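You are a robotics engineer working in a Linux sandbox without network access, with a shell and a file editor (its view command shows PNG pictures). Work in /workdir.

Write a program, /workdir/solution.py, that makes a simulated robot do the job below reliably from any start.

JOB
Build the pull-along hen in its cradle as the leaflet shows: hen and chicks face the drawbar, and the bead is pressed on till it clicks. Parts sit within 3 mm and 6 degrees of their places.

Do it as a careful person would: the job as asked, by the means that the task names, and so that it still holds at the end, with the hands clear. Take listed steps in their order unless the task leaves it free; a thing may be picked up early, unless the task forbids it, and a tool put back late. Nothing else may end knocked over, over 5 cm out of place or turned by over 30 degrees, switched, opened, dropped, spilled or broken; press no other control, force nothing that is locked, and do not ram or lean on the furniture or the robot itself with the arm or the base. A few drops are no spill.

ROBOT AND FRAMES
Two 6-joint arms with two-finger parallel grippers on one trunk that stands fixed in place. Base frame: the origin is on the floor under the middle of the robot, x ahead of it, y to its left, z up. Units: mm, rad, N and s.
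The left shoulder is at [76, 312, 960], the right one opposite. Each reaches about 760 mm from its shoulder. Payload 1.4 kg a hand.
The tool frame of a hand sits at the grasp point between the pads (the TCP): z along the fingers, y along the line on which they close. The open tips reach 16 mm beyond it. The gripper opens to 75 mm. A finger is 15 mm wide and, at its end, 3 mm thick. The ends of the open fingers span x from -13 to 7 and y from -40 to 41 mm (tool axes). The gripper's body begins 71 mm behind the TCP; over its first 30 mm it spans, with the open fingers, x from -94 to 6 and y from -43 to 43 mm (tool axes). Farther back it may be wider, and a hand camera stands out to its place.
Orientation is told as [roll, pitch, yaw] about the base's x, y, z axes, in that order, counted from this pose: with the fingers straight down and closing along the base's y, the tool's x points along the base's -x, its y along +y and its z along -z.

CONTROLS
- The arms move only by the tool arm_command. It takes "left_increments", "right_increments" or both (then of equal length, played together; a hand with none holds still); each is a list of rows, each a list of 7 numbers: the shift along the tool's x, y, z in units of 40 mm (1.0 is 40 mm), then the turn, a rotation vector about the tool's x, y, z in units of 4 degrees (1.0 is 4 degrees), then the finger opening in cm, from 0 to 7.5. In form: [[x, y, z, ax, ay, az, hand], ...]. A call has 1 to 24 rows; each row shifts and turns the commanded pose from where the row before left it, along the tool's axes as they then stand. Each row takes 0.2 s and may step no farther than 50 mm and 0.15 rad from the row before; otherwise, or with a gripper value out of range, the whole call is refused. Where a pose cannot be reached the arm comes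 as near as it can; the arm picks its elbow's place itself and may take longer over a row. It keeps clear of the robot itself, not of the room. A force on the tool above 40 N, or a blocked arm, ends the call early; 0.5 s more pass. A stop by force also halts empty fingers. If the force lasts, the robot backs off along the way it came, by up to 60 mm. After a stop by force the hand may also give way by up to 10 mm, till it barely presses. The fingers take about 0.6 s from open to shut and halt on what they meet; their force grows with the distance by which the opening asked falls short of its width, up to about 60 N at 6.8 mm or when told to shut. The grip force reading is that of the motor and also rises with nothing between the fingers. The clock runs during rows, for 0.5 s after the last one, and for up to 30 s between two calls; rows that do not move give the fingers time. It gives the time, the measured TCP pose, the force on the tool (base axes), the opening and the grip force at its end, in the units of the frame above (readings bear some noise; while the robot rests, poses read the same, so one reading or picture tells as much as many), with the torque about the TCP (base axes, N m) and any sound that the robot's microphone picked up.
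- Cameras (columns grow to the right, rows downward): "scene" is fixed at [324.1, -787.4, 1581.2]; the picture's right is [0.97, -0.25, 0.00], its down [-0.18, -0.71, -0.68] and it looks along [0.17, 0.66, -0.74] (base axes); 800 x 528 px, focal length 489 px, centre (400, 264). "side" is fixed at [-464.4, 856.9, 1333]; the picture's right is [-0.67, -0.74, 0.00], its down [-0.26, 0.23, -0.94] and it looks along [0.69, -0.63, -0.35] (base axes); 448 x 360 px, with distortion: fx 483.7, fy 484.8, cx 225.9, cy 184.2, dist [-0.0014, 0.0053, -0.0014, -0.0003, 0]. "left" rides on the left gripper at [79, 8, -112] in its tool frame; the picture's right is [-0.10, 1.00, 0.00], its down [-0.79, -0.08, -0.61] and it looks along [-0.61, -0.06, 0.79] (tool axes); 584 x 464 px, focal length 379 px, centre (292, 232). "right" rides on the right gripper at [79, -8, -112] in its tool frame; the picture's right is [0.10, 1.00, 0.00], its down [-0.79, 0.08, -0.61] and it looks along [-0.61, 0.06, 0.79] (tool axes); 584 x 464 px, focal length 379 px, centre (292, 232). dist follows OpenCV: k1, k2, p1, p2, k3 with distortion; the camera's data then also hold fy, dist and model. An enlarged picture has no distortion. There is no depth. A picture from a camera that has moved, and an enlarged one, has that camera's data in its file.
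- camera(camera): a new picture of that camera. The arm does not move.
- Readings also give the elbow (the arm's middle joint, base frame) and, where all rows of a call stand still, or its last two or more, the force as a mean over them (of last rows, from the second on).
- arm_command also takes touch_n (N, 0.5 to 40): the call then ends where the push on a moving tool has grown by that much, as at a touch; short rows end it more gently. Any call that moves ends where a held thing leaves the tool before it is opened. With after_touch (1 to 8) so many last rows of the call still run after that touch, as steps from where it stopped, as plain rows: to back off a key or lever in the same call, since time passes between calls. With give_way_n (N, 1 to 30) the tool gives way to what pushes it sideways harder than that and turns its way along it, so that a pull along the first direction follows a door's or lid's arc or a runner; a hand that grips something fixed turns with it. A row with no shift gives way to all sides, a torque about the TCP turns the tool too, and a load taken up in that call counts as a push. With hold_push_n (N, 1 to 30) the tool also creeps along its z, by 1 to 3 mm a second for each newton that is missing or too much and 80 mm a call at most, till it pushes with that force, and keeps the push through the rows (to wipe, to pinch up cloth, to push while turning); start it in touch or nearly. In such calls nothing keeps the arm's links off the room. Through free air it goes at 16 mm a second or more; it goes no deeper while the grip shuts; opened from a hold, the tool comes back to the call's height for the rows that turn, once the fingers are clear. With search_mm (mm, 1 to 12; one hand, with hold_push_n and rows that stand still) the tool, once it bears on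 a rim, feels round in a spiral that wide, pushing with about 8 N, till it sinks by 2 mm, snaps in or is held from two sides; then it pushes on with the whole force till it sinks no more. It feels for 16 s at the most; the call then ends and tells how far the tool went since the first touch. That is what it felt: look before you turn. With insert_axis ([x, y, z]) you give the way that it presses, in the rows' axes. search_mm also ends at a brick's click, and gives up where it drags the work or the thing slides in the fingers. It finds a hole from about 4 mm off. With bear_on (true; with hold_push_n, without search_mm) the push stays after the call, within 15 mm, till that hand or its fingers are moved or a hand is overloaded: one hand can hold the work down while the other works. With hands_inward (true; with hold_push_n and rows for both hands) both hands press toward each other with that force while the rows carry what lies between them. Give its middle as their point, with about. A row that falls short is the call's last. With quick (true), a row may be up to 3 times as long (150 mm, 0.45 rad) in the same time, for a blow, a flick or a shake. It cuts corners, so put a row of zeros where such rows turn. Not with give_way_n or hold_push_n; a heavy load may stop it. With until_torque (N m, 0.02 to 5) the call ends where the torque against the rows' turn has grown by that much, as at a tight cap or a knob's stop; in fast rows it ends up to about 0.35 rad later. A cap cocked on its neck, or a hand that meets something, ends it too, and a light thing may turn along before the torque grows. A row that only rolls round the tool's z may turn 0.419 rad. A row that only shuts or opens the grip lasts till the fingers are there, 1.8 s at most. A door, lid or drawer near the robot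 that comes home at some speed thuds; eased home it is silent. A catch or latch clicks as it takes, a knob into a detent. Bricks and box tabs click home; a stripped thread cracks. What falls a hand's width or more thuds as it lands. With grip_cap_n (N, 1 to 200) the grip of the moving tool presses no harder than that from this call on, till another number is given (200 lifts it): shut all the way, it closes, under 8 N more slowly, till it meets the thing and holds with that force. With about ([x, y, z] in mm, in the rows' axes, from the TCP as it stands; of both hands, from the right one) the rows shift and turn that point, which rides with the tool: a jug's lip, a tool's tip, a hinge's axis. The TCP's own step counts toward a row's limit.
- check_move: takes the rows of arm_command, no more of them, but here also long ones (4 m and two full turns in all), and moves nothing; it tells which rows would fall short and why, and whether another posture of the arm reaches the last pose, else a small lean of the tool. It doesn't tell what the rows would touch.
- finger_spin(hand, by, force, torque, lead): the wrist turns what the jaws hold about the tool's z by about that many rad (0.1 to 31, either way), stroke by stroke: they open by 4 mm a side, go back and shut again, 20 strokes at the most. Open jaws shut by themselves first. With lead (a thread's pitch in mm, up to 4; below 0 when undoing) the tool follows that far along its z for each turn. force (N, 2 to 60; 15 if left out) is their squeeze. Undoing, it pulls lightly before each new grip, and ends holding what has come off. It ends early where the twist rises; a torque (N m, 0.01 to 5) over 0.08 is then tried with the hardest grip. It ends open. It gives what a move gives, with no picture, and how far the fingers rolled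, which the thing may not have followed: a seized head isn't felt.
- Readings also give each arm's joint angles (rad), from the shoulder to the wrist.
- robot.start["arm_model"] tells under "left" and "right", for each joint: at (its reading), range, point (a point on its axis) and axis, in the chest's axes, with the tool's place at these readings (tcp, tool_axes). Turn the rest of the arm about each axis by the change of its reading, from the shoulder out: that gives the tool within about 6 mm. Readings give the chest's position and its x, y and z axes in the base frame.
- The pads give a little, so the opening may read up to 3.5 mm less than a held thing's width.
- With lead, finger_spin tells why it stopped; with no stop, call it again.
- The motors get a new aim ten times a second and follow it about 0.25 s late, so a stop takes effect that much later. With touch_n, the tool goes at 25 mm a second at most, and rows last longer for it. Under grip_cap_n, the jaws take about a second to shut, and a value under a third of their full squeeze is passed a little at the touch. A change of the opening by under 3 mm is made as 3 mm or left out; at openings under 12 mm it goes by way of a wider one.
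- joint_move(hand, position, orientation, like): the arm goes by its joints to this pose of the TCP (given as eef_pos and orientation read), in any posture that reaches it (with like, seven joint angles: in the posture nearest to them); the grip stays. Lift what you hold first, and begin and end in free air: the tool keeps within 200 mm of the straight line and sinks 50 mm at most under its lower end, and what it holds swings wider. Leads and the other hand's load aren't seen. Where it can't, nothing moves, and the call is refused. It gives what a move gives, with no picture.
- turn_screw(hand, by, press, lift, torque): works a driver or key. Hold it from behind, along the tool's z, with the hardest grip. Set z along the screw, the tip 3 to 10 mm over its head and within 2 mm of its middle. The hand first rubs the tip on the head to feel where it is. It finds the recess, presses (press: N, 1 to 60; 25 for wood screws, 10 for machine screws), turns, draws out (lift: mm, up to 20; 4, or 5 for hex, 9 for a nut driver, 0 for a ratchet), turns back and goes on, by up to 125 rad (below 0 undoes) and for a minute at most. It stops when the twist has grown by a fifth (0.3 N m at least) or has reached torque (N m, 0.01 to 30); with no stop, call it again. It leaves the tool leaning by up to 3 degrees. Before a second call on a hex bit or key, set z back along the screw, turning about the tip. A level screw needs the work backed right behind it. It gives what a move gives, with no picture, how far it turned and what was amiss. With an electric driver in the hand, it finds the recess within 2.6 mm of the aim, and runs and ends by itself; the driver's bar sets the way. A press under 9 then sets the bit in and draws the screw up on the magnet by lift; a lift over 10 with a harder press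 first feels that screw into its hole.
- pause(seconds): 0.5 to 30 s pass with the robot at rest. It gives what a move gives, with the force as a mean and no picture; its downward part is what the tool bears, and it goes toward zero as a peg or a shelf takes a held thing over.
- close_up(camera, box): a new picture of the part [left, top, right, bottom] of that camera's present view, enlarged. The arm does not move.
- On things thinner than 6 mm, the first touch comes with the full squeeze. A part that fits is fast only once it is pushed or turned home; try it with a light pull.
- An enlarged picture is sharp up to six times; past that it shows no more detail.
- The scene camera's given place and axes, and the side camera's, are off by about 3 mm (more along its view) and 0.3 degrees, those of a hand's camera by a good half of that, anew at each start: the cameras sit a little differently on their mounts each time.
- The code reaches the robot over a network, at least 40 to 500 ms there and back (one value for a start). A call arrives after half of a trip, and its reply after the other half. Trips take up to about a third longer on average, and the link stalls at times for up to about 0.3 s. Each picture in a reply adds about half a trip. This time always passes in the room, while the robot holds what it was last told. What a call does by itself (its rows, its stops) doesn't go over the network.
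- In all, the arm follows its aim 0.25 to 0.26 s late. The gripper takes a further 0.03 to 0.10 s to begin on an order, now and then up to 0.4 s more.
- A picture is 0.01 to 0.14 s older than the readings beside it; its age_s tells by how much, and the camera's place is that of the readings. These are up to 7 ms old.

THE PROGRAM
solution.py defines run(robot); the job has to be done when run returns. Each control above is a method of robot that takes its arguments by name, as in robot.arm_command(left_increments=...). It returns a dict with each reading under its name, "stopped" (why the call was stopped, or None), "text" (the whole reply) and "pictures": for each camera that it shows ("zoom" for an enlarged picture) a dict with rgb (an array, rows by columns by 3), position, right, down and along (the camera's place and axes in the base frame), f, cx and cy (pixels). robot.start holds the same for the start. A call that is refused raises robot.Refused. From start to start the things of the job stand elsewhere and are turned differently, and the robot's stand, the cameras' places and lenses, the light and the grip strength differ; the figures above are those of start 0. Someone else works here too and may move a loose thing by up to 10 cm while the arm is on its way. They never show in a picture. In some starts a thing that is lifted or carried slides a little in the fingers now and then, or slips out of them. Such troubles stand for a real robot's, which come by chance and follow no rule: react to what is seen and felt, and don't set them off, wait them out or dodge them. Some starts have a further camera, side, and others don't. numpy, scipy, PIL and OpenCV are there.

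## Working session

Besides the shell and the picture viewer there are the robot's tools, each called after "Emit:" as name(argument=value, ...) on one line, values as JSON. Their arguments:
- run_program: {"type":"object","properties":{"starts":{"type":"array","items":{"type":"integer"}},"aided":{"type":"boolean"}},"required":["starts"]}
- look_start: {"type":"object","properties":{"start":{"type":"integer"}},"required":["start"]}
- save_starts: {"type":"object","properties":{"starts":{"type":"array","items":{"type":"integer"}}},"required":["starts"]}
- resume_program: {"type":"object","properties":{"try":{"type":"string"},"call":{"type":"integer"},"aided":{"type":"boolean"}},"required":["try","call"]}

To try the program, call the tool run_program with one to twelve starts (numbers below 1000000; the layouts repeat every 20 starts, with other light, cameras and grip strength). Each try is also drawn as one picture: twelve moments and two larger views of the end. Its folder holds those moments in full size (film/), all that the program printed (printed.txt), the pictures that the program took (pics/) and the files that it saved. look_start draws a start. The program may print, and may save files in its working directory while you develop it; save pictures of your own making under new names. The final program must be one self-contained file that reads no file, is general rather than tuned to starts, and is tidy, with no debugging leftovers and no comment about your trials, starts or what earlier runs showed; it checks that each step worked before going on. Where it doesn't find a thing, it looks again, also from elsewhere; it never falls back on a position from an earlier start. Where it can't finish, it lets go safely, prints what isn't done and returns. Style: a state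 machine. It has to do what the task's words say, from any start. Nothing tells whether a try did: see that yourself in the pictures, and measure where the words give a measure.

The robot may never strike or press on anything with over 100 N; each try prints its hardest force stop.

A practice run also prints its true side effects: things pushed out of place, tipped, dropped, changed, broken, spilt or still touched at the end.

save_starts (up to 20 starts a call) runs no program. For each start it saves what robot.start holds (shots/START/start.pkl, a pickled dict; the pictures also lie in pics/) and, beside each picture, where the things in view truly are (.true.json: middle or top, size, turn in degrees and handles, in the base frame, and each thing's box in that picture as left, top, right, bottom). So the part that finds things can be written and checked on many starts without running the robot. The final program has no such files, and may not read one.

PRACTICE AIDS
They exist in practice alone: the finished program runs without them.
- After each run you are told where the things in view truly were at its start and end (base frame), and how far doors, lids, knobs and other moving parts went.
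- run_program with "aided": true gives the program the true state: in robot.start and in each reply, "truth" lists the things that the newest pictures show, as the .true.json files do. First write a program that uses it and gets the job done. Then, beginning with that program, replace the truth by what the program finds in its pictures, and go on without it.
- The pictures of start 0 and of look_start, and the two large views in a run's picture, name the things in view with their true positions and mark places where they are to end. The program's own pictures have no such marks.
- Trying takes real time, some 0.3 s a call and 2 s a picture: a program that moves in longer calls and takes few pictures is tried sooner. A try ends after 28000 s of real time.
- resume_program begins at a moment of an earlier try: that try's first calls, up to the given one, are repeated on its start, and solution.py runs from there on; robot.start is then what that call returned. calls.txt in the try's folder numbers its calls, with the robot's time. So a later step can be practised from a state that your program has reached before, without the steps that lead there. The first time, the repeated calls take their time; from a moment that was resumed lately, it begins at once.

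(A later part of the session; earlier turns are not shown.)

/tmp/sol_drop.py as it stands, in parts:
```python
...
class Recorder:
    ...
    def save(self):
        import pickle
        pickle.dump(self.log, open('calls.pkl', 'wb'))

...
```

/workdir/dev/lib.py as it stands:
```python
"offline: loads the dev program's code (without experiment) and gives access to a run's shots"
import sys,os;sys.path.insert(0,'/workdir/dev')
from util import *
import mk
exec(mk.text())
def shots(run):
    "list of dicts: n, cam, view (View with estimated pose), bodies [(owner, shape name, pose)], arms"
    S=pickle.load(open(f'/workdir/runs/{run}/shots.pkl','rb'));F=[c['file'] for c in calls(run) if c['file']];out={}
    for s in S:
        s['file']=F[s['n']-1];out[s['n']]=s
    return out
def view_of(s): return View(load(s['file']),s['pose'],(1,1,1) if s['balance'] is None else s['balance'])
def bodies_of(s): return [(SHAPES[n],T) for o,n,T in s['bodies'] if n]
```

```bash
cd /workdir; cat src/i_plan.py
```

```text
# ---------------------------------------------------------------- keeping clear

TIP, LEAFLET_FRONT, BULK_ROOM = 16.0, 672.0, 36.0
TRUNK_FRONT, TRUNK_TOP, LANE = 160.0, 960.0, 455.0
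CAMERA_AT = np.array([79.0, 0.0, -112.0])


def finger_at(z):
    """The finger's span along the tool's x, and its inner and outer face, at some z."""
    return [np.interp(-z, -FINGER[:, 0], column) for column in FINGER[:, 1:].T]


def fill_hand():
    """Balls that fill a shut hand: middle, radius, and the way each goes as the hand opens."""
    balls, z = [], TIP - 1.3
    while z > -62:
        back, front, inner, outer = finger_at(z)
        r = (outer - inner) / 2
        for x in np.linspace(back + r, front - 0.8 * r, int((front - back) / (1.3 * r)) + 1):
            balls += [(x, side * (inner + r), z, 1.05 * r, side) for side in (1, -1)]
        z -= 1.2 * r
    balls += [(x, y, -80, 11, 0) for x in np.linspace(-85, -4, 6) for y in np.linspace(-34, 34, 5)]
    balls += [(x, y, -90, 16, 0) for x in (-80, -44, -9) for y in (-29, 0, 29)]
    balls += [(-44, 0, z, 42, 0) for z in (-125, -160, -195)]
    balls += [(80, y, -112, 17, 0) for y in (-8, 8)] + [(x, 0, -112, 12, 0) for x in (15, 35, 55)]
    return np.array(balls)


HAND = fill_hand()
PALM = HAND[:, 4] == 0


def hand_balls(tools, gaps):
    """The hand's balls (x, y, z, radius) for some tool poses and openings."""
    local = HAND[:, :3] + np.multiply.outer(np.asarray(gaps) / 2, np.outer(HAND[:, 4], Y))
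    middles = local @ np.swapaxes(tools[..., :3, :3], -1, -2) + tools[..., None, :3, 3]
    return np.concatenate([middles, np.broadcast_to(HAND[:, 3:4], middles.shape[:-1] + (1,))], -1)


def limb_balls(arm, q):
    return np.array([(*(start + (end - start) * (k + 1) / count), radius)
                     for (start, end), (radius, length) in zip(arm.chain.limbs(q), LIMBS.values())
                     for count in [round(length / 38)] for k in range(count)])


def arm_balls(arm, tool, gap):
    return np.vstack([hand_balls(tool, gap), limb_balls(arm, arm.chain.solve(tool)[0])])


def bulk_balls(arm, tool):
    """An arm without its fingers."""
    return np.vstack([hand_balls(tool, 0.0)[PALM], limb_balls(arm, arm.chain.solve(tool)[0])])


def between_balls(these, those):
    """The least distance between two sets of balls; the first may be a stack of sets."""
    far = (cdist(these[..., :3].reshape(-1, 3), those[:, :3]) - those[:, 3]).min(1)
    return (far.reshape(these.shape[:-1]) - these[..., 3]).min(-1)


def room_in_cell(balls, depth):
    """The room above the table and before the leaflet, which leans somewhere beyond that depth."""
    x, y, z, radius = np.moveaxis(balls, -1, 0)
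    leaflet = np.maximum(depth + 0.3 * (z - TABLE) - x, np.maximum(y - 110, -320 - y))
    return np.minimum(z - TABLE, leaflet) - radius


def room_at_trunk(balls):
    return (np.maximum(balls[..., 0] - TRUNK_FRONT, balls[..., 2] - TRUNK_TOP) - balls[..., 3]).min(-1)


def hazard(points):
    """How hard it is to get back a part that falls from there: off the table, behind the chassis, or from high up."""
    return np.interp(points[..., 0] - LANE, (-120, -30, 30, 150), (6, 0, 0, 4)) + np.maximum(points[..., 2] - 820, 0) / 50


class Obstacles:
    """Some bodies, each a (shape, pose) pair, in a cell of some depth or by themselves."""

    def __init__(self, bodies, depth=None):
        self.depth = depth
        self.fine, self.coarse = (
            cKDTree(np.concatenate([place(pose, getattr(shape, grain)) for shape, pose in bodies] + [[0 * Z]]),
                    balanced_tree=False, compact_nodes=False) for grain in ("cloud", "sparse"))

    def clearance(self, balls, most=6.0):
        """The least room around each set of balls."""
        room = np.minimum(room_in_cell(balls, self.depth), most) if self.depth else np.full(balls.shape[:-1], float(most))
        radii = balls.reshape(-1, *balls.shape[-2:])[0, :, 3]
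        for tree, low, high in ((self.fine, 0, 4), (self.fine, 4, 8), (self.coarse, 8, 20),
                                (self.coarse, 20, 99)):
            chosen = (radii > low) & (radii <= high)
            if chosen.any():
                far = tree.query(balls[..., chosen, :3], eps=0.05,
                                 distance_upper_bound=radii[chosen].max() + most)[0]
                room[..., chosen] = np.minimum(room[..., chosen], far - radii[chosen])
        return room.min(-1)


# ---------------------------------------------------------------- choosing grips

def slanted(degrees):
    """A direction in the plane of an upright part, from its front round to its top."""
    return turn(X, degrees) @ Y


# For each kind: a point between the pads, the line on which they close, and a cost.
PINCHES = {
    "wheel": [((0, 0, 0), Y, 0), ((3, 0, 2), Y, 0.5), ((3, 0, 6), Y, 1.2), ((0, 0, 21), X, 1.5)],
    "pin": [((0, 0, 27.7), Y, 0), ((0, 0, 30.7), Y, 0.5)],
    "bar": [((0, y, z), X, 0.02 * abs(y - 19) + 0.4 * (z - 6)) for y in (6, 19, 32) for z in (6, 7.5, 9)],
    "bead": [((0, 0, 10.5), Y, 0)],
    "hen": [((0, y, z), X, 0) for y, z in ((40, 106), (-20, 66), (18, 72), (44, 60), (-46, 62))]
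           + [((x, 46.9, 106.7), slanted(-22), 1) for x in (-4, 4)] + [((x, 5, 46.5), Y, 6) for x in (-19, 19)],
    "wing": [((0, y, z), X, 0) for y, z in ((4, 10), (17, 9), (-18, 7), (2, -11), (20, -5), (-14, -5))]
            + [((x, -0.6, 8), slanted(-9), 1.5 + 0.2 * abs(x)) for x in (-2.5, 0, 2.5)]
            + [((x, 6, 1), slanted(105), 1 + 0.2 * abs(x)) for x in (-5.5, -4, -2.5, 0, 2.5, 4, 5.5)]
            + [((x, 7.5, -1), slanted(79.5), 14) for x in (-2.5, 2.5)],
    "teal": [((0, -2, 44), X, 0), ((0, -1, 26), X, 0.3), ((0, -1, 10), X, 0.5), ((0, -2, 39.4), Y, 1),
             ((0, -2, 45), Y, 1.2), ((0, -0.3, 10), Y, 1), ((0, -0.6, 16), Y, 1)],
    "orange": [((0, -12, 44), X, 0), ((0, -4, 26), X, 0.3), ((0, -1, 10), X, 0.5),
               ((0, -9.5, 37.4), slanted(21), 1), ((0, -11, 43), slanted(18), 1.2), ((0, -12, 45), slanted(21), 1.2),
               ((0, -1.5, 10), slanted(10), 1), ((0, -2.5, 16), slanted(12), 1)],
    "blue": [((0, -19, 32), X, 0), ((0, -7, 19), X, 0.3), ((0, -2, 6), X, 0.5), ((0, -12, 26), slanted(45), 1),
             ((0, -17, 30), slanted(43), 1), ((0, -2.5, 10), slanted(18), 1)],
    "comb": [((0, 0.4, 13), X, 0), ((0, 0.4, 9.5), Y, 1.5)],
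    "chick": [((0, 7.5, 36), X, 0), ((0, 0, 15), X, 0), ((0, 0, 15.5), Y, 2), ((0, 1, 30), slanted(10), 3)],
}
# Further pinches, for a part that has fallen.
SPARE_PINCHES = {
    "pin": [((0, 0, 10), Y, 3), ((0, 0, PIN_LENGTH / 2), Z, 6)],
    "bar": [((0, y, 5), Z, 2) for y in (-9, 19, 32)],
    "hen": [((0, 0, -10), Y, 5), ((0, -0.5, 1), Y, 5)],
    "wing": [((0, -5.9, -1.3), slanted(96), 3), ((0, 0, 2.8), slanted(27), 4), ((0, 6.1, -2.3), slanted(48), 4)],
    "teal": [((0, -0.8, 27), slanted(6), 3), ((0, 0, -10), Y, 3)],
    "orange": [((0, -4.3, 25.6), slanted(24), 3), ((0, 0, -10), Y, 3)],
    "blue": [((0, -9.2, 21), slanted(39), 3), ((0, 0, -10), Y, 3)],
    "comb": [((0, 0.4, 6), Z, 2), ((0, 0, -8.5), Y, 3), ((0, 5.8, 2.8), slanted(48), 5),
             ((0, -5.9, 2.3), slanted(132), 5)],
    "chick": [((0, 1.1, 9.4), slanted(12), 3), ((0, 0, -10), Y, 3), ((0, -2.4, 15.9), slanted(153), 5)],
}
ROUND = ("wheel", "pin", "bead")
GRIP_DEPTHS = ((5.0, 0.6), (10.0, 0.0))


class Grips:
    """Some ways to hold a part: tool frames in its own frame, their widths and their costs."""

    def __init__(self, frames, widths, costs, origins=None):
        self.frames, self.widths, self.costs = np.array(frames), np.array(widths), np.array(costs)
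        self.origins = origins


def pad_contacts(points):
    """Where closing fingers meet points given in the tool's axes, and how far from opposite.

    None where a finger would only catch them with its edge or its root.
    """
    x, y, z = points[points[:, 2] < TIP + 0.7].T
    back, front, inner, _ = finger_at(z)
    within = np.minimum(TIP - z, np.minimum(x - back, front - x))
    faces, patches = [], []
    for side in (1, -1):
        height = np.where(within > -0.7, side * y - inner, -np.inf)
        faces.append(side * height.max())
        patches.append(np.c_[x, z][(height > height.max() - 0.6) & (within > 1.5) & (z > TIP - 32)])
    if len(patches[0]) and len(patches[1]):
        return faces, np.arctan2(cKDTree(patches[0]).query(patches[1])[0].min(), faces[0] - faces[1]) / DEGREE
    return None


def approaches(point, closing, cost, fallen):
    """Points and directions for a pinch, with their costs; a lying part is also pinched nearer its top."""
    start = unit(np.cross(closing, Y if abs(closing[0]) > 0.5 else X))
    ways = [turn(closing, angle) @ start for angle in range(0, 360, 3)]
    yield from ((point, way, cost) for way in ways)
    for x in (-4, -2.5, 2.5, 4) if fallen and point[0] == closing[0] == 0 else ():
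        yield from ((point + x * X, way, cost + 0.4 * abs(x)) for way in ways[::2] if way[0] * np.sign(x) < -0.4)


@lru_cache(None)
def grips_for(kind, fallen):
    """Every approach to every pinch with which the pads get a fair hold."""
    shape, found = SHAPES[kind], []
    for pinch in PINCHES[kind] + SPARE_PINCHES.get(kind, []) * fallen:
        for (point, way, cost), side, (depth, extra) in itertools.product(
                approaches(*pinch, fallen), (1, -1), GRIP_DEPTHS):
            tool = (frame(point, tool_axes(way, side * pinch[1]))
                    @ frame([-0.7 * np.mean(finger_at(TIP - depth)[:2]), 0, depth - TIP]))
            x, _, z = place(inv(tool), shape.sparse).T
            if np.any((z < -60) & (x > -100) & ((x < 12) | (z < -90))):
                continue
            contacts = pad_contacts(place(inv(tool), shape.cloud))
            if contacts and contacts[1] < 10.5:
                (high, low), skew = contacts
                found.append((tool @ frame([0, (high + low) / 2, 0]), high - low,
                              cost + extra + max(skew - 5, 0) / 3))
    return Grips(*zip(*found))


@lru_cache(None)
def likenesses(kind):
    """The turns that leave a part looking the same."""
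    if kind == "wheel":
        return np.array([frame(R=turn(X, a) @ turn(Z, b)) for a in range(0, 360, 12) for b in (0, 180)])
    if kind in ROUND:
        return np.array([frame(R=turn(Z, a)) for a in range(0, 360, 12)])
    if kind == "bar":
        return np.array([frame(), frame(BAR_THICKNESS * Z, turn(Y, 180))])
    return np.eye(4)[None]


def nearest_likeness(kind, pose):
    turns = likenesses(kind)
    return turns[(turns[:, :3, :3] * pose[:3, :3]).sum((1, 2)).argmax()]


BACK_OFF, HOVER = 30.0, 5.0
TAKING_PLAY, LEAVING_PLAY = 10.0, 7.0
LEAST_ROOM = 4.0


def strain(arm, tools, ways=(0, 0, 0)):
    """What it costs an arm to work at some tool poses: more near its mishaps, endless where it cannot."""
    q, room = arm.reach(tools)
    room = np.min([room, arm.reach(tools @ frame(-BACK_OFF * Z))[1] + 3, arm.reach(shifted(tools, ways))[1]], 0)
    cost = 0.35 * (q[:, 4] - np.pi / 2) ** 2 + 0.1 * q[:, 5] ** 2 + 0.8 * (1 + tools[:, 2, 2])
    cost += sum(2.5 * np.exp(-(strides(tools, mishap) / 40) ** 2) for mishap in arm.mishaps)
    return np.where(room > LEAST_ROOM, cost + 10 * np.exp((LEAST_ROOM - np.maximum(room, 0)) / 5.5), np.inf)


def least_room(checks, least):
    """The least clearance over some checks, each (obstacles, tool poses, openings)."""
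    room = np.full(len(checks[0][1]), 6.0)
    for obstacles, tools, gaps in checks:
        left = room > least
        if left.any():
            room[left] = np.minimum(room[left], obstacles.clearance(hand_balls(tools[left], gaps[left])))
    return room


class Stop:
    """What it costs one arm to take or leave a part somewhere, by grip and by the part's pose.

    ways are the shifts that free the part from those poses.
    Clearance is only worked out when asked for.
    """

    def __init__(self, arm, grips, poses, costs, ways, play, obstacles, least):
        self.grips, self.poses, self.play = grips, poses, play
        self.ways = np.broadcast_to(ways, (len(poses), 3))
        self.obstacles, self.least = obstacles, least
        self.cost = np.full((len(grips.frames), len(poses)), np.inf)
        self.checked = np.zeros(self.cost.shape, bool)
        for k, pose in enumerate(poses):
            tools = pose @ grips.frames
            sane = (tools[:, 2, 2] < 0.25) & (tools[:, 2] @ [*CAMERA_AT, 1] > TABLE + 18)
            sane[sane] = arm.reach(tools[sane])[1] > LEAST_ROOM
            if sane.any():
                self.cost[sane, k] = strain(arm, tools[sane], self.ways[k])
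        self.cost += costs

    def check(self, grips, poses):
        fresh = ~self.checked[grips, poses] & np.isfinite(self.cost[grips, poses])
        grips, poses = grips[fresh], poses[fresh]
        self.checked[grips, poses] = True
        tools, shut = self.poses[poses] @ self.grips.frames[grips], self.grips.widths[grips] - 1.5
        wide = shut + 1.5 + self.play
        room = least_room([(self.obstacles, at, gaps) for at, gaps in (
            (tools, wide), (tools, shut), (tools @ frame(-0.4 * BACK_OFF * Z), wide),
            (tools @ frame(-BACK_OFF * Z), wide), (shifted(tools, self.ways[poses] / 2), shut),
            (shifted(tools, self.ways[poses]), shut))], self.least)
        self.cost[grips, poses] += np.where(room > self.least, 6 * np.exp(-room / 1.6), np.inf)

    def workable(self, rounds=10):
        """The grips that work here, with their costs."""
        every = np.arange(len(self.cost))
        for _ in range(rounds):
            self.check(every, (self.cost + ~self.checked * 0.5).argmin(1))
        cost = np.where(self.checked, self.cost, np.inf)
        good = np.isfinite(cost.min(1))
        return Grips(self.grips.frames[good], self.grips.widths[good], (self.grips.costs + cost.min(1))[good],
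                     cost.argmin(1)[good])


def best_grip(grips, stops, limit=np.inf):
    """The cheapest grip for some stops: its cost, its number, and the pose chosen at each stop."""
    for effort in itertools.count():
        hoped = [stop.cost + ~stop.checked * 0.02 * effort for stop in stops]
        total = grips.costs + sum(cost.min(1) for cost in hoped)
        order = np.argsort(total)[:60]
        order = order[total[order] < limit]
        if not len(order):
            return np.inf, None, None
        chosen = np.array([cost[order].argmin(1) for cost in hoped])
        if all(stop.checked[order[0], pose] for stop, pose in zip(stops, chosen[:, 0])):
            return total[order[0]], order[0], chosen[:, 0]
        left = np.ones(len(order), bool)
        for stop, poses in zip(stops[::-1], chosen[::-1]):
            stop.check(order[left], poses[left])
            left &= np.isfinite(stop.cost[order, poses])
```

```bash
cd /workdir; cat src/h_cell.py
```

```text
# ---------------------------------------------------------------- the cell

TABLE, WINDOW = 740.0, 65.0
TABLE_GREY = np.array([165.0, 161.0, 156.0])
FEWEST_EDGES, SURE, PLAIN = 15, 0.55, 0.72
PICTURE_FLOOR = spread(0.12, 0.05)
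STILL, SHIFTED = spread(0.3, 0.2), spread(3, 6)
FIXTURES = ("cradle", "chassis", "tray1", "tray2")


def on_table(mm, degrees):
    """The spread of something that can only slide and turn on its base."""
    return spread([mm, mm, 0.03 * min(mm, 10)], [0.02, 0.02, degrees])


PINCH_POINT = frame([0, 0, 8])
SLID = spread([4, 0.6, 4], [3, 10, 3])


class Thing(Node):
    """A part or a fixture, with its shape. A held part's doubts are given along the hand's axes."""

    def __init__(self, belief, kind, parent, base, sigma):
        super().__init__(belief, parent, base, sigma)
        self.kind, self.shape = kind, SHAPES[kind]
        self.found, self.handled, self.fallen, self.play = True, False, False, sigma
        self.seat = self.origin = None

    @property
    def holder(self):
        return self.parent if isinstance(self.parent, Arm) else None

    @property
    def known(self):
        return all(thing.found for thing in lineage(self))

    @property
    def wander(self):
        """How far it may go when something disturbs it."""
        if self.holder:
            return SLID
        if self.kind == "chassis":
            return spread(1.5, [0.5, 5, 0.4])
        return SHIFTED if self.parent or self.kind not in FIXTURES else on_table(12, 4)

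    def _doubt(self, sigma):
        axes = twists(inv(self.base) @ PINCH_POINT) if self.holder else np.eye(6)
        return axes * sigma ** 2 @ axes.T

    def put(self, parent, base, sigma):
        self.parent, self.base, self.play = parent, base, sigma
        self.belief.fade(self.index, 0, self._doubt(sigma))

    def loosen(self, sigma):
        if not isinstance(self.parent, Thing):
            self.base, self.belief.x[self.index] = self.local, 0
        self.belief.fade(self.index, 1, self._doubt(sigma))

    def jostle(self):
        """It may have moved within the play that it has on its host, and so may they on theirs."""
        for thing in lineage(self)[1:]:
            self.belief.fade(thing.index, 0.7, 0.7 * thing.play)

    def unseat(self):
        if self.seat:
            self.seat.part, self.seat, self.origin = None, None, self.seat


class Camera(Node):
    def __init__(self, belief, name, picture, arm=None):
        if arm is None:
            super().__init__(belief, None, camera_pose(picture), spread([3, 3, 6], 0.4))
        else:
            super().__init__(belief, arm, inv(arm.read) @ camera_pose(picture), spread(2, 0.3))
        self.name, self.balance = name, None
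        self.lens = View(picture)
        self.view(picture)

    def covers(self, point):
        seen = place(inv(self.pose), point)
        return seen[2] > 40 and self.lens.inside(self.lens.pixels(seen), 10)

    def view(self, picture):
        if self.balance is None:
            self.balance = white_balance(View(picture, self.pose))
        return View(picture, self.pose, (1, 1, 1) if self.balance is None else self.balance)


def white_balance(view):
    """Gains that make the table grey, or None if too little of it is seen."""
    spots = np.array([(x, y, TABLE) for x in range(350, 760, 10) for y in range(-600, 450, 10)])
    pixels = view.project(spots)
    pixels = pixels[view.inside(pixels)]
    if len(pixels) < 200:
        return None
    colours = view.sample(pixels[:, None])[:, 0]
    colours = colours[(np.linalg.norm(hues(colours)[:, :2], axis=1) < 0.28)
                      & (colours.mean(1) > 0.6 * np.percentile(colours.mean(1), 80))]
    if len(colours) < 100:
        return None
    grey = np.median(colours, 0)
    return TABLE_GREY / grey


class Cell:
    """The robot, the things on the table, and what is known of them."""

    def __init__(self, robot):
        self.robot, self.belief = robot, Belief()
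        self.arms = {side: Arm(robot, self.belief, side) for side in ("left", "right")}
        self.arms["left"].other, self.arms["right"].other = self.arms["right"], self.arms["left"]
        self.cameras = {name: Camera(self.belief, name, picture, self.arms.get(name))
                        for name, picture in robot.start["pictures"].items()}
        self.things, self.chassis, self.depth = [], None, LEAFLET_FRONT

    def add(self, kind, parent, base, sigma):
        self.things.append(Thing(self.belief, kind, parent, base, sigma))
        return self.things[-1]

    def riding_on(self, node):
        """A thing and all that it carries."""
        return [node] + [t for child in self.things if child.parent is node for t in self.riding_on(child)]

    def obstacles(self, without=(), extra=()):
        return Obstacles([(t.shape, t.pose) for t in self.things if t.known and t not in without] + [*extra], self.depth)

    def bodies(self, camera=None):
        """Everything that a camera can see, by its owner."""
        owned = [(thing, thing.shape, thing.pose) for thing in self.things if thing.known]
        for arm in self.arms.values():
            owned += [(arm, shape, pose) for shape, pose in arm_bodies(arm)
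                      if shape is not SHAPES["lens"] or camera is None or camera.parent is not arm]
        return [owner for owner, _, _ in owned], [(shape, pose) for _, shape, pose in owned]

    def snap(self, name, target=None, window=WINDOW):
        """A new picture; enlarged to so many mm around a point, if one is given."""
        camera = self.cameras[name]
        if target is None:
            return camera, camera.view(self.robot.camera(camera=name)["pictures"][name])
        lens, point = camera.lens, place(inv(camera.pose), target)
        size = np.array([lens.width, lens.height])
        half = size / 2 * np.clip(2 * window * lens.f / max(point[2], 1) / lens.height, 1 / 6, 1)
        middle = np.clip(lens.pixels(point), half, size - half)
        box = [int(round(v)) for v in (*(middle - half), *(middle + half))]
        return camera, camera.view(self.robot.close_up(camera=name, box=box)["pictures"]["zoom"])

    def fit(self, shot, node, slack=STILL, blind=False):
        """Looks for a node, with what it carries, near where it should be; if blind, within slack only."""
        camera, view = shot
        view.pose = camera.pose
        owners, bodies = self.bodies(camera)
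        group = self.riding_on(node) if isinstance(node, Thing) else [node]
        movers, leaders = ([i for i, owner in enumerate(owners) if owner in some] for some in (group, [node]))
        doubt = np.diag(slack ** 2) + (0 if blind else 1.5 * doubt_between(node, camera, node.pose))
        return Fit(view, bodies, movers, node.pose, doubt, None if blind else leaders)

    def learn(self, shot, node):
        """The farther a fit departs from what is known, the more of its edges must bear it out."""
        fit = self.fit(shot, node)
        if min(fit.support, fit.detail + 0.25) < np.interp(apart(fit.start, fit.pose)[0], (2, 4.5), (0, 0.75)):
            fit.sureness = min(fit.sureness, SURE)
        if fit.expected >= FEWEST_EDGES and fit.sureness > SURE:
            self.belief.learn(relative_rows(node, shot[0], fit.start), fit.information, fit.pull, PICTURE_FLOOR)
        return fit

    def measure(self, shots, node):
        """Fits a node in pictures of the same moment, and learns from them.

        It counts as having moved only if that fits them clearly better.
        Tells whether it was found, or None if the pictures leave that open.
        """
        belief, base = self.belief, getattr(node, "base", None)
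        before, outcomes = (belief.x, belief.P), []
        for first in [None, *range(len(shots))]:
            belief.x, belief.P, node.base = before[0].copy(), before[1].copy(), base
            if first is not None:
                node.loosen(node.wander)
            fits = [self.learn(shot, node) for shot in shots[first:] + shots[:first or 0]]
            fits = [fit for fit in fits if fit.expected >= FEWEST_EDGES]
            merit = np.mean([min(fit.support, fit.sureness) for fit in fits] or [0])
            best = max([fit.sureness for fit in fits] or [PLAIN])
            found = None if SURE < best <= PLAIN else bool(best > PLAIN)
            outcomes.append((merit - 0.17 * (first is not None), found, belief.x, belief.P, node.base))
            if first is None and (merit > PLAIN or not fits or not isinstance(node, Thing)):
                break
        if max(outcome[0] for outcome in outcomes) < 0.5:
            outcomes = outcomes[:1]
        _, found, belief.x, belief.P, node.base = max(outcomes, key=lambda outcome: outcome[0])
        return found

    def recalibrate(self):
        """Opens what has been learnt of the arms and the cameras to doubt, and learns it anew from wide views."""
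        for node in (*self.arms.values(), *self.cameras.values()):
            self.belief.fade(node.index, 1, 0.4 * self.belief.first_doubt[node.index])
        for name, camera in self.cameras.items():
            if camera.parent:
                self.look([name], [camera.parent, self.chassis])
            else:
                self.look([name], [self.chassis], self.chassis.pose[:3, 3], 200)

    def look(self, names, nodes, *zoom):
        shots = [self.snap(name, *zoom) for name in names if not zoom or self.cameras[name].covers(zoom[0])]
        return [self.measure(shots, node) for node in nodes]


def lineage(thing):
    """A thing and those it rides on, from the bottom up."""
    return (lineage(thing.parent) if isinstance(thing.parent, Thing) else []) + [thing]


def stack(thing):
    """The same without the cradle, which stays where it is."""
    return [member for member in lineage(thing) if member.kind != "cradle"]
```

```bash
cd /workdir; cat src/e_vision.py; ls shots | tr '\n' ' '; ls runs/066_start152/pics | head -30 | tr '\n' ' '
```

```text
# ---------------------------------------------------------------- seeing

NEAR = 12.0
OPPONENT = np.array([[0.45, 0.65, 0.35], [1.0, -1.0, 0.0], [0.4, 0.4, -0.8]], np.float32)


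def hues(rgb):
    """Two numbers for a colour's kind and strength, and its brightness. Bright paint looks paler."""
    r, g, b = np.moveaxis(np.asarray(rgb, np.float32), -1, 0)
    light = (r + g + b) / 3
    scale = (1 + light / 110) / (3 * light + 24)
    return np.stack([(r - g) * scale, (r + g - 2 * b) * 0.58 * scale, light], -1)


PAINT_HUES = hues(list(PAINTS.values()))


def likeness(colour, paint):
    """How well hues match paints, 0 to 1. Glare weakens a colour, and shade says little of it."""
    u, v, light = np.moveaxis(colour, -1, 0)
    aim_u, aim_v, aim_light = np.moveaxis(PAINT_HUES[paint], -1, 0)
    strength, noise = np.hypot(aim_u, aim_v), 0.025 + 2.4 / (light + 5)
    along = (u * aim_u + v * aim_v) / strength - strength
    across = (u * aim_v - v * aim_u) / strength
    misfit = ((along / (noise + np.where(along < 0, 0.25, 0.35) * strength)) ** 2
              + (across / (0.8 * noise + 0.09 * strength)) ** 2
              + (np.maximum(light - aim_light - 55, 0) / 22) ** 2)
    return (1 + misfit / 6) ** -4


class View:
    """A picture, with the camera's place in whatever frame the things are given in."""

    def __init__(self, picture, pose=None, balance=(1, 1, 1)):
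        self.rgb = picture["rgb"].astype(np.float32) * np.asarray(balance, np.float32)
        self.height, self.width = self.rgb.shape[:2]
        self.f = picture["f"]
        self.centre = np.array([picture["cx"], picture["cy"]]) - 0.5
        self.pose = camera_pose(picture) if pose is None else pose

    def pixels(self, points):
        """Pixels of points in the camera's frame."""
        return self.centre + self.f * points[..., :2] / np.maximum(points[..., 2:], 1e-3)

    def project(self, points):
        return self.pixels(place(inv(self.pose), points))

    def on_level(self, pixels, height):
        rays = np.c_[(pixels - self.centre) / self.f, np.ones(len(pixels))] @ self.pose[:3, :3].T
        eye = self.pose[:3, 3]
        return eye + rays * ((height - eye[2]) / np.minimum(rays[:, 2], -1e-6))[:, None]

    def inside(self, pixels, margin=3):
        return np.all((pixels >= margin) & (pixels < [self.width - margin, self.height - margin]), -1)

    def sample(self, pixels):
        flat = pixels.reshape(len(pixels), -1, 2).astype(np.float32)
        got = cv2.remap(self.rgb, flat, None, cv2.INTER_LINEAR, borderMode=cv2.BORDER_REPLICATE)
        return got.reshape(pixels.shape[:-1] + (3,))


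def camera_pose(picture):
    u, _, vt = np.linalg.svd(np.column_stack([picture[k] for k in ("right", "down", "along")]))
    return frame(picture["position"], u @ vt)


def in_front(loop):
    """The part of a polygon that lies before the camera."""
    kept = []
    for a, b in zip(loop, np.roll(loop, -1, 0)):
        if a[2] >= NEAR:
            kept.append(a)
        if (a[2] >= NEAR) != (b[2] >= NEAR):
            kept.append(a + (b - a) * (NEAR - a[2]) / (b[2] - a[2]))
    return np.array(kept).reshape(-1, 3)


class Drawing:
    """What a view should show of some bodies, each a (shape, pose) pair."""

    def __init__(self, view, bodies, chosen=None, backdrop=None):
        self.view, self.bodies = view, bodies
        if backdrop is None:
            self.nearness = np.zeros((view.height, view.width), np.float32)
            self.face = np.zeros((view.height, view.width), np.int32)
            self.planes, self.owners, self.paints = [np.array([[0, 0, -1, -1e9]])], [[-1]], [[-1]]
        else:
            self.nearness, self.face = backdrop.nearness.copy(), backdrop.face.copy()
            self.planes, self.owners, self.paints = [backdrop.planes], [backdrop.owners], [backdrop.paints]
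        self.across = ((np.arange(view.width) - view.centre[0]) / view.f).astype(np.float32)
        self.down = ((np.arange(view.height) - view.centre[1]) / view.f).astype(np.float32)
        for number in range(len(bodies)) if chosen is None else chosen:
            self._draw(number, bodies[number][0], inv(view.pose) @ bodies[number][1])
        self.planes, self.owners, self.paints = map(np.concatenate, (self.planes, self.owners, self.paints))

    def _draw(self, number, shape, T):
        view = self.view
        points = place(T, shape.points)
        pixels = view.pixels(points)
        whole = points[:, 2].min() >= NEAR
        if points[:, 2].max() < NEAR or (whole and (
                np.any(pixels.max(0) < 0) or np.any(pixels.min(0) > [view.width, view.height]))):
            return
        normals = shape.normals @ T[:3, :3].T
        reach = (normals * place(T, shape.anchors)).sum(1)
        first = sum(len(planes) for planes in self.planes)
        self.planes.append(np.c_[normals, reach])
        self.owners.append(np.full(len(reach), number))
        self.paints.append(shape.paints)
        fixed = np.round(np.clip(pixels, -1e6, 1e6) * 16).astype(np.int32)
        for face in np.nonzero(reach < -1e-6)[0]:
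            loops = shape.loops[face]
            if whole or points[loops[0], 2].min() >= NEAR:
                polygons = [fixed[loop] for loop in loops]
            else:
                polygons = [np.round(view.pixels(in_front(points[loop])) * 16).astype(np.int32)
                            for loop in loops]
                polygons = [p for p in polygons if len(p)]
                if not polygons:
                    continue
            u, v, w, h = cv2.boundingRect(polygons[0])
            u0, v0 = max(u >> 4, 0), max(v >> 4, 0)
            u1, v1 = min(((u + w) >> 4) + 2, view.width), min(((v + h) >> 4) + 2, view.height)
            if u0 >= u1 or v0 >= v1:
                continue
            mask = np.zeros((v1 - v0, u1 - u0), np.uint8)
            corner = np.array([u0 << 4, v0 << 4], np.int32)
            cv2.fillPoly(mask, [p - corner for p in polygons], 1, shift=4)
            a, b, c = (normals[face] / reach[face]).tolist()
            near = a * self.across[u0:u1] + (b * self.down[v0:v1, None] + c)
            np.minimum(near, 1 / max(points[loops[0], 2].min(), NEAR), out=near)
            box = np.s_[v0:v1, u0:u1]
            wins = (near > self.nearness[box]) & mask.view(bool)
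            self.nearness[box][wins] = near[wins]
            self.face[box][wins] = first + face

    def at(self, pixels):
        """The face that lies in front at each pixel."""
        u, v = np.moveaxis(np.round(np.clip(pixels, -1, 1e5)).astype(int), -1, 0)
        return self.face[np.clip(v, 0, self.view.height - 1), np.clip(u, 0, self.view.width - 1)]

    def cover(self, numbers, most=500):
        """The share of some bodies' visible surface that has their colour in the picture."""
        v, u = np.nonzero(np.isin(self.owners, numbers)[self.face[::2, ::2]])
        if not len(v):
            return 0.0
        v, u = (2 * index[np.linspace(0, len(index) - 1, most).astype(int)] for index in (v, u))
        return np.mean(likeness(hues(self.view.rgb[v, u]), self.paints[self.face[v, u]]) > 0.15)

    def edges(self, number, spacing=5.0, most=700):
        """Points along the edges of one body that should be seen, as a dict of arrays."""
        view = self.view
        shape, pose = self.bodies[number]
        T = inv(view.pose) @ pose
        points = place(T, shape.points)
        facing = ((shape.normals @ T[:3, :3].T) * place(T, shape.anchors)).sum(1) < 0
        first, second = facing[shape.edge_faces].T
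        chosen = np.nonzero(((first != second) | (first & second & shape.sharp))
                            & ~shape.plain[shape.edge_faces[:, 0]])[0]
        ends = points[shape.edges[chosen]]
        length = np.linalg.norm(ends[:, 1] - ends[:, 0], axis=1)
        seen = np.linalg.norm(np.diff(view.pixels(ends), axis=1)[:, 0], axis=1)
        seen = np.minimum(seen, length * view.f / 40)
        count = np.where(seen < 2.0, 0, np.maximum(1, np.round(seen / spacing))).astype(int)
        edge = np.repeat(chosen, count)
        share = np.concatenate([(np.arange(n) + 0.5) / n for n in count if n] + [np.zeros(0)])
        a, b = points[shape.edges[edge, 0]], points[shape.edges[edge, 1]]
        p = a + (b - a) * share[:, None]
        pixel = view.pixels(p)
        tangent = unit(view.pixels(p + 1e-3 * (b - a)) - pixel + 1e-12)
        flipped = ~first[edge]
        normal = np.c_[-tangent[:, 1], tangent[:, 0]] * np.where(flipped, -1, 1)[:, None]
        paint = shape.paints[shape.edge_faces[edge, flipped.astype(int)]]
        outline = first[edge] != second[edge]
        inner, outer = pixel - 2.0 * normal, pixel + 2.0 * normal
        beyond = self.paints[self.at(outer)]
        good = (p[:, 2] > 2 * NEAR) & view.inside(pixel) & (self.owners[self.at(inner)] == number)
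        for side in (-4.5, -1.5, 1.5, 4.5):
            probe = pixel + side * normal
            plane = self.planes[self.at(probe)]
            clear = (plane[:, :3] * p).sum(1) - plane[:, 3] > -0.15 - (abs(side) + 1) * p[:, 2] / view.f
            good &= clear | ((abs(side) > 2) & (self.owners[self.at(probe)] == number))
        # Faces seen at a grazing angle mirror their surroundings, so they need not show their paint.
        slant = [np.abs((self.planes[self.at(pixel + side * normal), :3] * unit(p)).sum(1)) for side in (-2.5, 2.5)]
        sheen = np.clip(3 * (0.5 - np.stack(slant, 1)), 0, 0.6) * np.c_[np.ones(len(p)), ~outline]
        kept = np.nonzero(good)[0]
        kept = kept[np.linspace(0, len(kept) - 1, min(most, len(kept))).astype(int)]
        return picked(dict(point=place(inv(T), p), pixel=pixel, normal=normal, paint=paint, depth=p[:, 2],
                           outline=outline & (beyond != paint), sheen=sheen, edge=edge, share=share), kept)


def picked(edges, which):
    return {key: value[which] for key, value in edges.items()}


def edge_scores(view, edges, reach, blur=1.0):
    """For each edge point, how much like that edge the picture is at steps across it."""
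    step = 0.5 * blur
    side = int(np.ceil(reach / step)) + 8
    steps = np.arange(-side, side + 1) * step
    normal = edges["normal"]
    tangent = np.c_[normal[:, 1], -normal[:, 0]]
    line = edges["pixel"][:, None] + steps[None, :, None] * normal[:, None]
    colour = np.mean([view.sample(line + t * blur * tangent[:, None]) for t in (-1.5, 0, 1.5)], 0)
    taps = np.arange(-4, 5, dtype=np.float32)
    kernel = taps * np.exp(-taps ** 2 / (2 * 1.5 ** 2))
    slope = cv2.filter2D(colour @ OPPONENT.T, -1, kernel[None] / np.abs(kernel).sum() * 2)
    strength = np.linalg.norm(slope, axis=2)[:, 8:-8]
    hue = hues(cv2.blur(colour, (3, 1)))
    match = likeness(hue, edges["paint"][:, None])
    inner, outer = np.maximum([match[:, 3:-13], match[:, 13:-3]], edges["sheen"].T[:, :, None])
    contrast = strength / (colour.mean(2)[:, 8:-8] * 0.08 + 5)
    score = np.tanh(contrast) * (0.08 + inner)
    score *= np.where(edges["outline"][:, None], 0.45 + np.maximum(inner - outer, 0), 0.1 + 0.6 * outer)
    return steps[8:-8], strength, score


def edge_candidates(view, edges, reach, blur=1.0, keep=3):
    """The best few places across each edge point where an edge is seen, and their scores."""
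    steps, strength, score = edge_scores(view, edges, reach + blur, blur)
    before, here, after = strength[:, :-2], strength[:, 1:-1], strength[:, 2:]
    score = score[:, 1:-1] * ((here >= before) & (here > after))
    where = steps[1:-1] + 0.25 * blur * (before - after) / np.minimum(before - 2 * here + after, -1e-6)
    best = np.argsort(-score, 1)[:, :keep]
    return np.take_along_axis(where, best, 1), np.take_along_axis(score, best, 1)


def best_shift(view, edges, reach, stride=2.0, blur=1.5):
    """The shift in the picture that lays an outline best on what is seen."""
    chosen = np.nonzero(edges["outline"])[0]
    chosen = chosen[np.linspace(0, len(chosen) - 1, min(160, len(chosen))).astype(int)]
    steps = np.arange(-int(reach / stride), int(reach / stride) + 1) * stride
    shifts = np.stack(np.meshgrid(steps, steps), -1).reshape(-1, 2)
    shifts = shifts[np.linalg.norm(shifts, axis=1) <= reach]
    at = edges["pixel"][chosen, None] + shifts
    across = max(2.0, stride) * edges["normal"][chosen, None]
    inner, outer = view.sample(at - across), view.sample(at + across)
    paint = edges["paint"][chosen, None]
    contrast = np.linalg.norm((inner - outer) @ OPPONENT.T, axis=2) / (inner.mean(2) * 0.15 + 10)
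    within, without = likeness(hues(inner), paint), likeness(hues(outer), paint)
    score = np.tanh(contrast) * (0.08 + within) * (0.45 + np.maximum(within - without, 0))
    total = score.mean(0) * (1 - 0.2 * (shifts ** 2).sum(1) / reach ** 2)
    return shifts[total.argmax()]


def motion_rows(view, T, edges):
    """How each edge point moves across its edge (px) with a small step of the body's frame T."""
    C = inv(view.pose) @ T
    p = place(C, edges["point"])
    pull = np.c_[edges["normal"], -(edges["normal"] * p[:, :2]).sum(1) / p[:, 2]] * view.f / p[:, 2:]
    pull = pull @ C[:3, :3]
    return np.c_[pull, np.cross(edges["point"], pull)]


def match(where, score, moved, width):
    """Each edge point's miss (px) to its likeliest candidate, and that match's weight."""
    miss = where - moved[:, None]
    merit = score / (1 + (miss / width) ** 2) ** 2
    best = merit.argmax(1)[:, None]
    return np.take_along_axis(miss, best, 1)[:, 0], np.take_along_axis(merit, best, 1)[:, 0]


class Fit:
    """Lays some bodies, which move as one, on the edges seen in a view.

    pivot is a frame that moves with them, and covariance tells how far it may be off along its
    own axes. The last touch goes by the leading bodies alone, if enough of them shows.
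    The result is pose, where the pivot is seen; information and pull are what the picture alone
    says about it; support is the share of the outline that was found, detail that of all edges,
    and sureness also counts a patch of the right colour that stands out from its surroundings.
    """

    def __init__(self, view, bodies, movers, pivot, covariance, leaders=None, backdrop=None):
        self.view, self.bodies, self.movers = view, bodies, list(movers)
        self.prior = np.linalg.inv(covariance)
        self.start = self.pose = pivot
        self.information, self.pull = np.zeros((6, 6)), np.zeros(6)
        self.count, self.support, self.detail, self.sureness = 0, 0.0, 0.0, 0.0
        self.backdrop = backdrop or Drawing(view, bodies, set(range(len(bodies))) - set(self.movers))
        edges = self._edges()
        self.expected = int(edges["outline"].sum())
        if self.expected < 6:
            return
        rows = motion_rows(view, pivot, edges)
        doubt = np.sqrt(np.percentile(((rows @ covariance) * rows).sum(1), 80))
        if doubt > 4:
            self._jump(edges, rows, min(3 * doubt, 90))
        for reach, blur, width in [(12, 1.5, 3.5)] * (int(doubt > 2) + int(doubt > 12)) + [(6, 1.2, 2.0)]:
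            self._refine(edges if self.pose is pivot else self._edges(), reach, blur, width)
        edges = self._edges()
        leading = np.isin(edges["body"], leaders or self.movers)
        if (leading & edges["outline"]).sum() > 50:
            edges = picked(edges, leading)
        self._refine(edges, 3, 1.0, 0.8)
        if self.count:
            rim = picked(edges, edges["outline"])
            around = view.sample((rim["pixel"] + 6 * rim["normal"])[:, None])[:, 0]
            cover = self.drawing.cover(self.movers)
            stands_out = cover - np.mean(likeness(hues(around), rim["paint"]) > 0.15)
            self.sureness = max(self.support * min(1, cover / 0.6), min(stands_out, 3 * self.support))

    def _edges(self):
        motion = self.pose @ inv(self.start)
        bodies = [(shape, motion @ T if i in self.movers else T)
                  for i, (shape, T) in enumerate(self.bodies)]
        self.drawing = Drawing(self.view, bodies, self.movers, self.backdrop)
        parts = [self.drawing.edges(i) for i in self.movers]
        for i, edges in zip(self.movers, parts):
            edges["point"] = place(inv(self.pose) @ bodies[i][1], edges["point"])
            edges["body"] = np.full(len(edges["point"]), i)
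        return {key: np.concatenate([p[key] for p in parts]) for key in parts[0]}

    def _step(self, information, pull):
        return np.linalg.solve(information + self.prior, pull + self.prior @ offset(self.pose, self.start))

    def _jump(self, edges, rows, reach):
        shift = best_shift(self.view, edges, reach, max(2.0, reach / 18))
        weight = 2.0 / len(rows)
        self.pose = nudged(self.pose, self._step(weight * rows.T @ rows,
                                                 weight * rows.T @ (edges["normal"] @ shift)))

    def _refine(self, edges, reach, blur, width):
        if width > 3:
            edges = picked(edges, edges["outline"])
        if edges["outline"].sum() < 4:
            self.count, self.support = 0, 0.0
            return
        where, score = edge_candidates(self.view, edges, reach, blur)
        rows = motion_rows(self.view, self.pose, edges)
        # A whole outline may seem a little too wide or too narrow; that tells nothing of its distance.
        swell = edges["outline"] * np.hypot(0.3, 0.08 * self.view.f / edges["depth"])
        moved = np.zeros(len(rows))
        for blur_of_match in np.geomspace(0.7 * reach, width, 7):
            miss, merit = match(where, score, moved, blur_of_match)
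            weight = 0.5 * merit / (0.5 * blur_of_match + 0.4) ** 2
            seen = miss + moved
            link, size = rows.T @ (weight * swell), 1 + weight @ swell ** 2
            information = rows.T @ (rows * weight[:, None]) - np.outer(link, link) / size
            pull = rows.T @ (weight * seen) - link * (weight @ (swell * seen)) / size
            step = self._step(information, pull)
            moved = rows @ step
            moved += swell * (weight @ (swell * (seen - moved))) / size
        self.information = information
        self.pull = pull + information @ offset(self.start, self.pose)
        self.pose = nudged(self.pose, step)
        hit = match(where, score, moved, 2.0)[1] > 0.12
        self.count = int((hit & edges["outline"]).sum())
        self.support, self.detail = self.count / edges["outline"].sum(), hit.mean()
0 1 10 11 12 13 14 15 16 17 18 19 2 20 21 22 23 24 25 26 27 28 29 3 30 31 32 33 34 35 36 37 38 39 4 40 41 42 43 44 45 46 47 48 49 5 50 51 52 53 54 55 56 57 58 59 6 60 61 62 63 64 65 66 67 68 69 7 70 71 72 73 74 75 76 77 78 79 8 9 000_left.json 000_left.png 000_right.json 000_right.png 000_scene.json 000_scene.png 000_side.json 000_side.png 001_zoom.json 001_zoom.png 002_zoom.json 002_zoom.png 003_zoom.json 003_zoom.png 004_zoom.json 004_zoom.png 007_left.json 007_left.png 008_zoom.json 008_zoom.png 009_zoom.json 009_zoom.png 010_zoom.json 010_zoom.png 011_zoom.json 011_zoom.png 012_zoom.json 012_zoom.png 013_zoom.json 013_zoom.png 
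```

```bash
cd /workdir; cat > /tmp/br.py <<'E'
import glob,numpy as np,re
from PIL import Image
seen={}
for d in glob.glob('shots/*/pics')+glob.glob('runs/0[5-6]*/pics'):
    n=int(re.findall(r'(\d+)/pics',d)[0])
    f=glob.glob(d+'/000_scene.png')
    if f and n not in seen:
        r=[]
        for c in('scene','left','right'):
            a=np.array(Image.open(d+f'/000_{c}.png').convert('RGB')).astype(float)
            r.append((round(a.mean(),1),np.percentile(a,99)))
        seen[n]=r
for n,r in sorted(seen.items(),key=lambda x:x[1][1][0])[:24]: print(n,[(float(a),float(b)) for a,b in r])
print(len(seen))
E
python3 /tmp/br.py; cat dev/show.py
```

```text
25 [(5.6, 68.0), (1.4, 6.0), (2.9, 15.0)]
152 [(5.5, 74.0), (2.1, 8.0), (4.9, 64.0)]
33 [(4.3, 52.0), (2.3, 10.0), (3.7, 23.0)]
158 [(6.1, 70.0), (2.4, 10.0), (3.0, 19.0)]
66 [(8.4, 85.0), (2.6, 12.0), (4.8, 25.0)]
155 [(7.8, 126.0), (2.8, 13.0), (4.0, 19.0)]
112 [(4.7, 46.0), (3.0, 13.0), (4.4, 72.0)]
21 [(6.3, 84.0), (3.5, 14.0), (3.9, 20.0)]
101 [(3.7, 43.0), (3.7, 15.0), (2.5, 15.0)]
42 [(97.9, 221.0), (71.0, 166.0), (78.3, 197.0)]
56 [(97.9, 246.0), (73.0, 172.0), (86.1, 200.0)]
126 [(103.3, 244.0), (76.8, 163.0), (116.0, 221.0)]
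47 [(98.2, 235.0), (78.8, 171.0), (97.8, 205.0)]
37 [(98.1, 231.0), (82.0, 170.0), (101.5, 208.0)]
65 [(101.8, 242.0), (82.4, 157.0), (102.6, 224.0)]
55 [(86.2, 220.0), (82.5, 174.0), (102.9, 195.0)]
137 [(99.3, 242.0), (84.5, 179.0), (93.0, 189.0)]
128 [(94.7, 211.0), (85.4, 168.0), (125.2, 245.0)]
108 [(92.5, 218.0), (85.5, 178.0), (93.5, 195.0)]
146 [(104.9, 254.0), (87.6, 189.0), (104.3, 217.0)]
111 [(89.1, 218.0), (88.0, 182.0), (96.2, 199.0)]
24 [(95.4, 225.0), (89.4, 188.0), (89.3, 177.0)]
105 [(93.6, 237.0), (89.9, 184.0), (105.6, 216.0)]
19 [(91.1, 229.0), (90.4, 184.0), (110.6, 209.0)]
140
"python3 show.py run out cols scale n[:u0,v0,u1,v1][r] ... ; r = raw"
from lib import *
run,out,cols,s=sys.argv[1],sys.argv[2],int(sys.argv[3]),float(sys.argv[4]);S=shots(run);ims=[]
for a in sys.argv[5:]:
    raw=a.endswith('r');a=a.rstrip('r').split(':');sh=S[int(a[0])];v=view_of(sh)
    im=overlay(v,bodies_of(sh),s,[] if raw else None)
    if a[1:]:
        u0,v0,u1,v1=[int(float(x)*s) for x in a[1].split(',')];im=im[v0:v1,u0:u1].copy()
    cv2.putText(im,f"{a[0]} {sh['cam']}",(4,14),0,.5,(255,255,0),1);ims.append(im)
tile(ims,cols,out)
```

```bash
cd /workdir; rm -f /tmp/a.png; cat > /tmp/dk.py <<'E'
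import numpy as np,cv2,sys
from PIL import Image
rows=[]
for r in ('066_start152','066_start155'):
    ims=[]
    for f,g in(('000_scene',1),('000_scene',20),('000_right',20)):
        a=np.array(Image.open(f'runs/{r}/pics/{f}.png').convert('RGB')).astype(np.float32)
        a=cv2.resize(a,(520,380),interpolation=cv2.INTER_AREA)*g
        ims.append(np.clip(a,0,255).astype(np.uint8))
    rows.append(np.hstack(ims))
Image.fromarray(np.vstack(rows)).save('/tmp/a.png')
E
python3 /tmp/dk.py; cat runs/066_start155/printed.txt | tail -5
```

```text
(no output)
```

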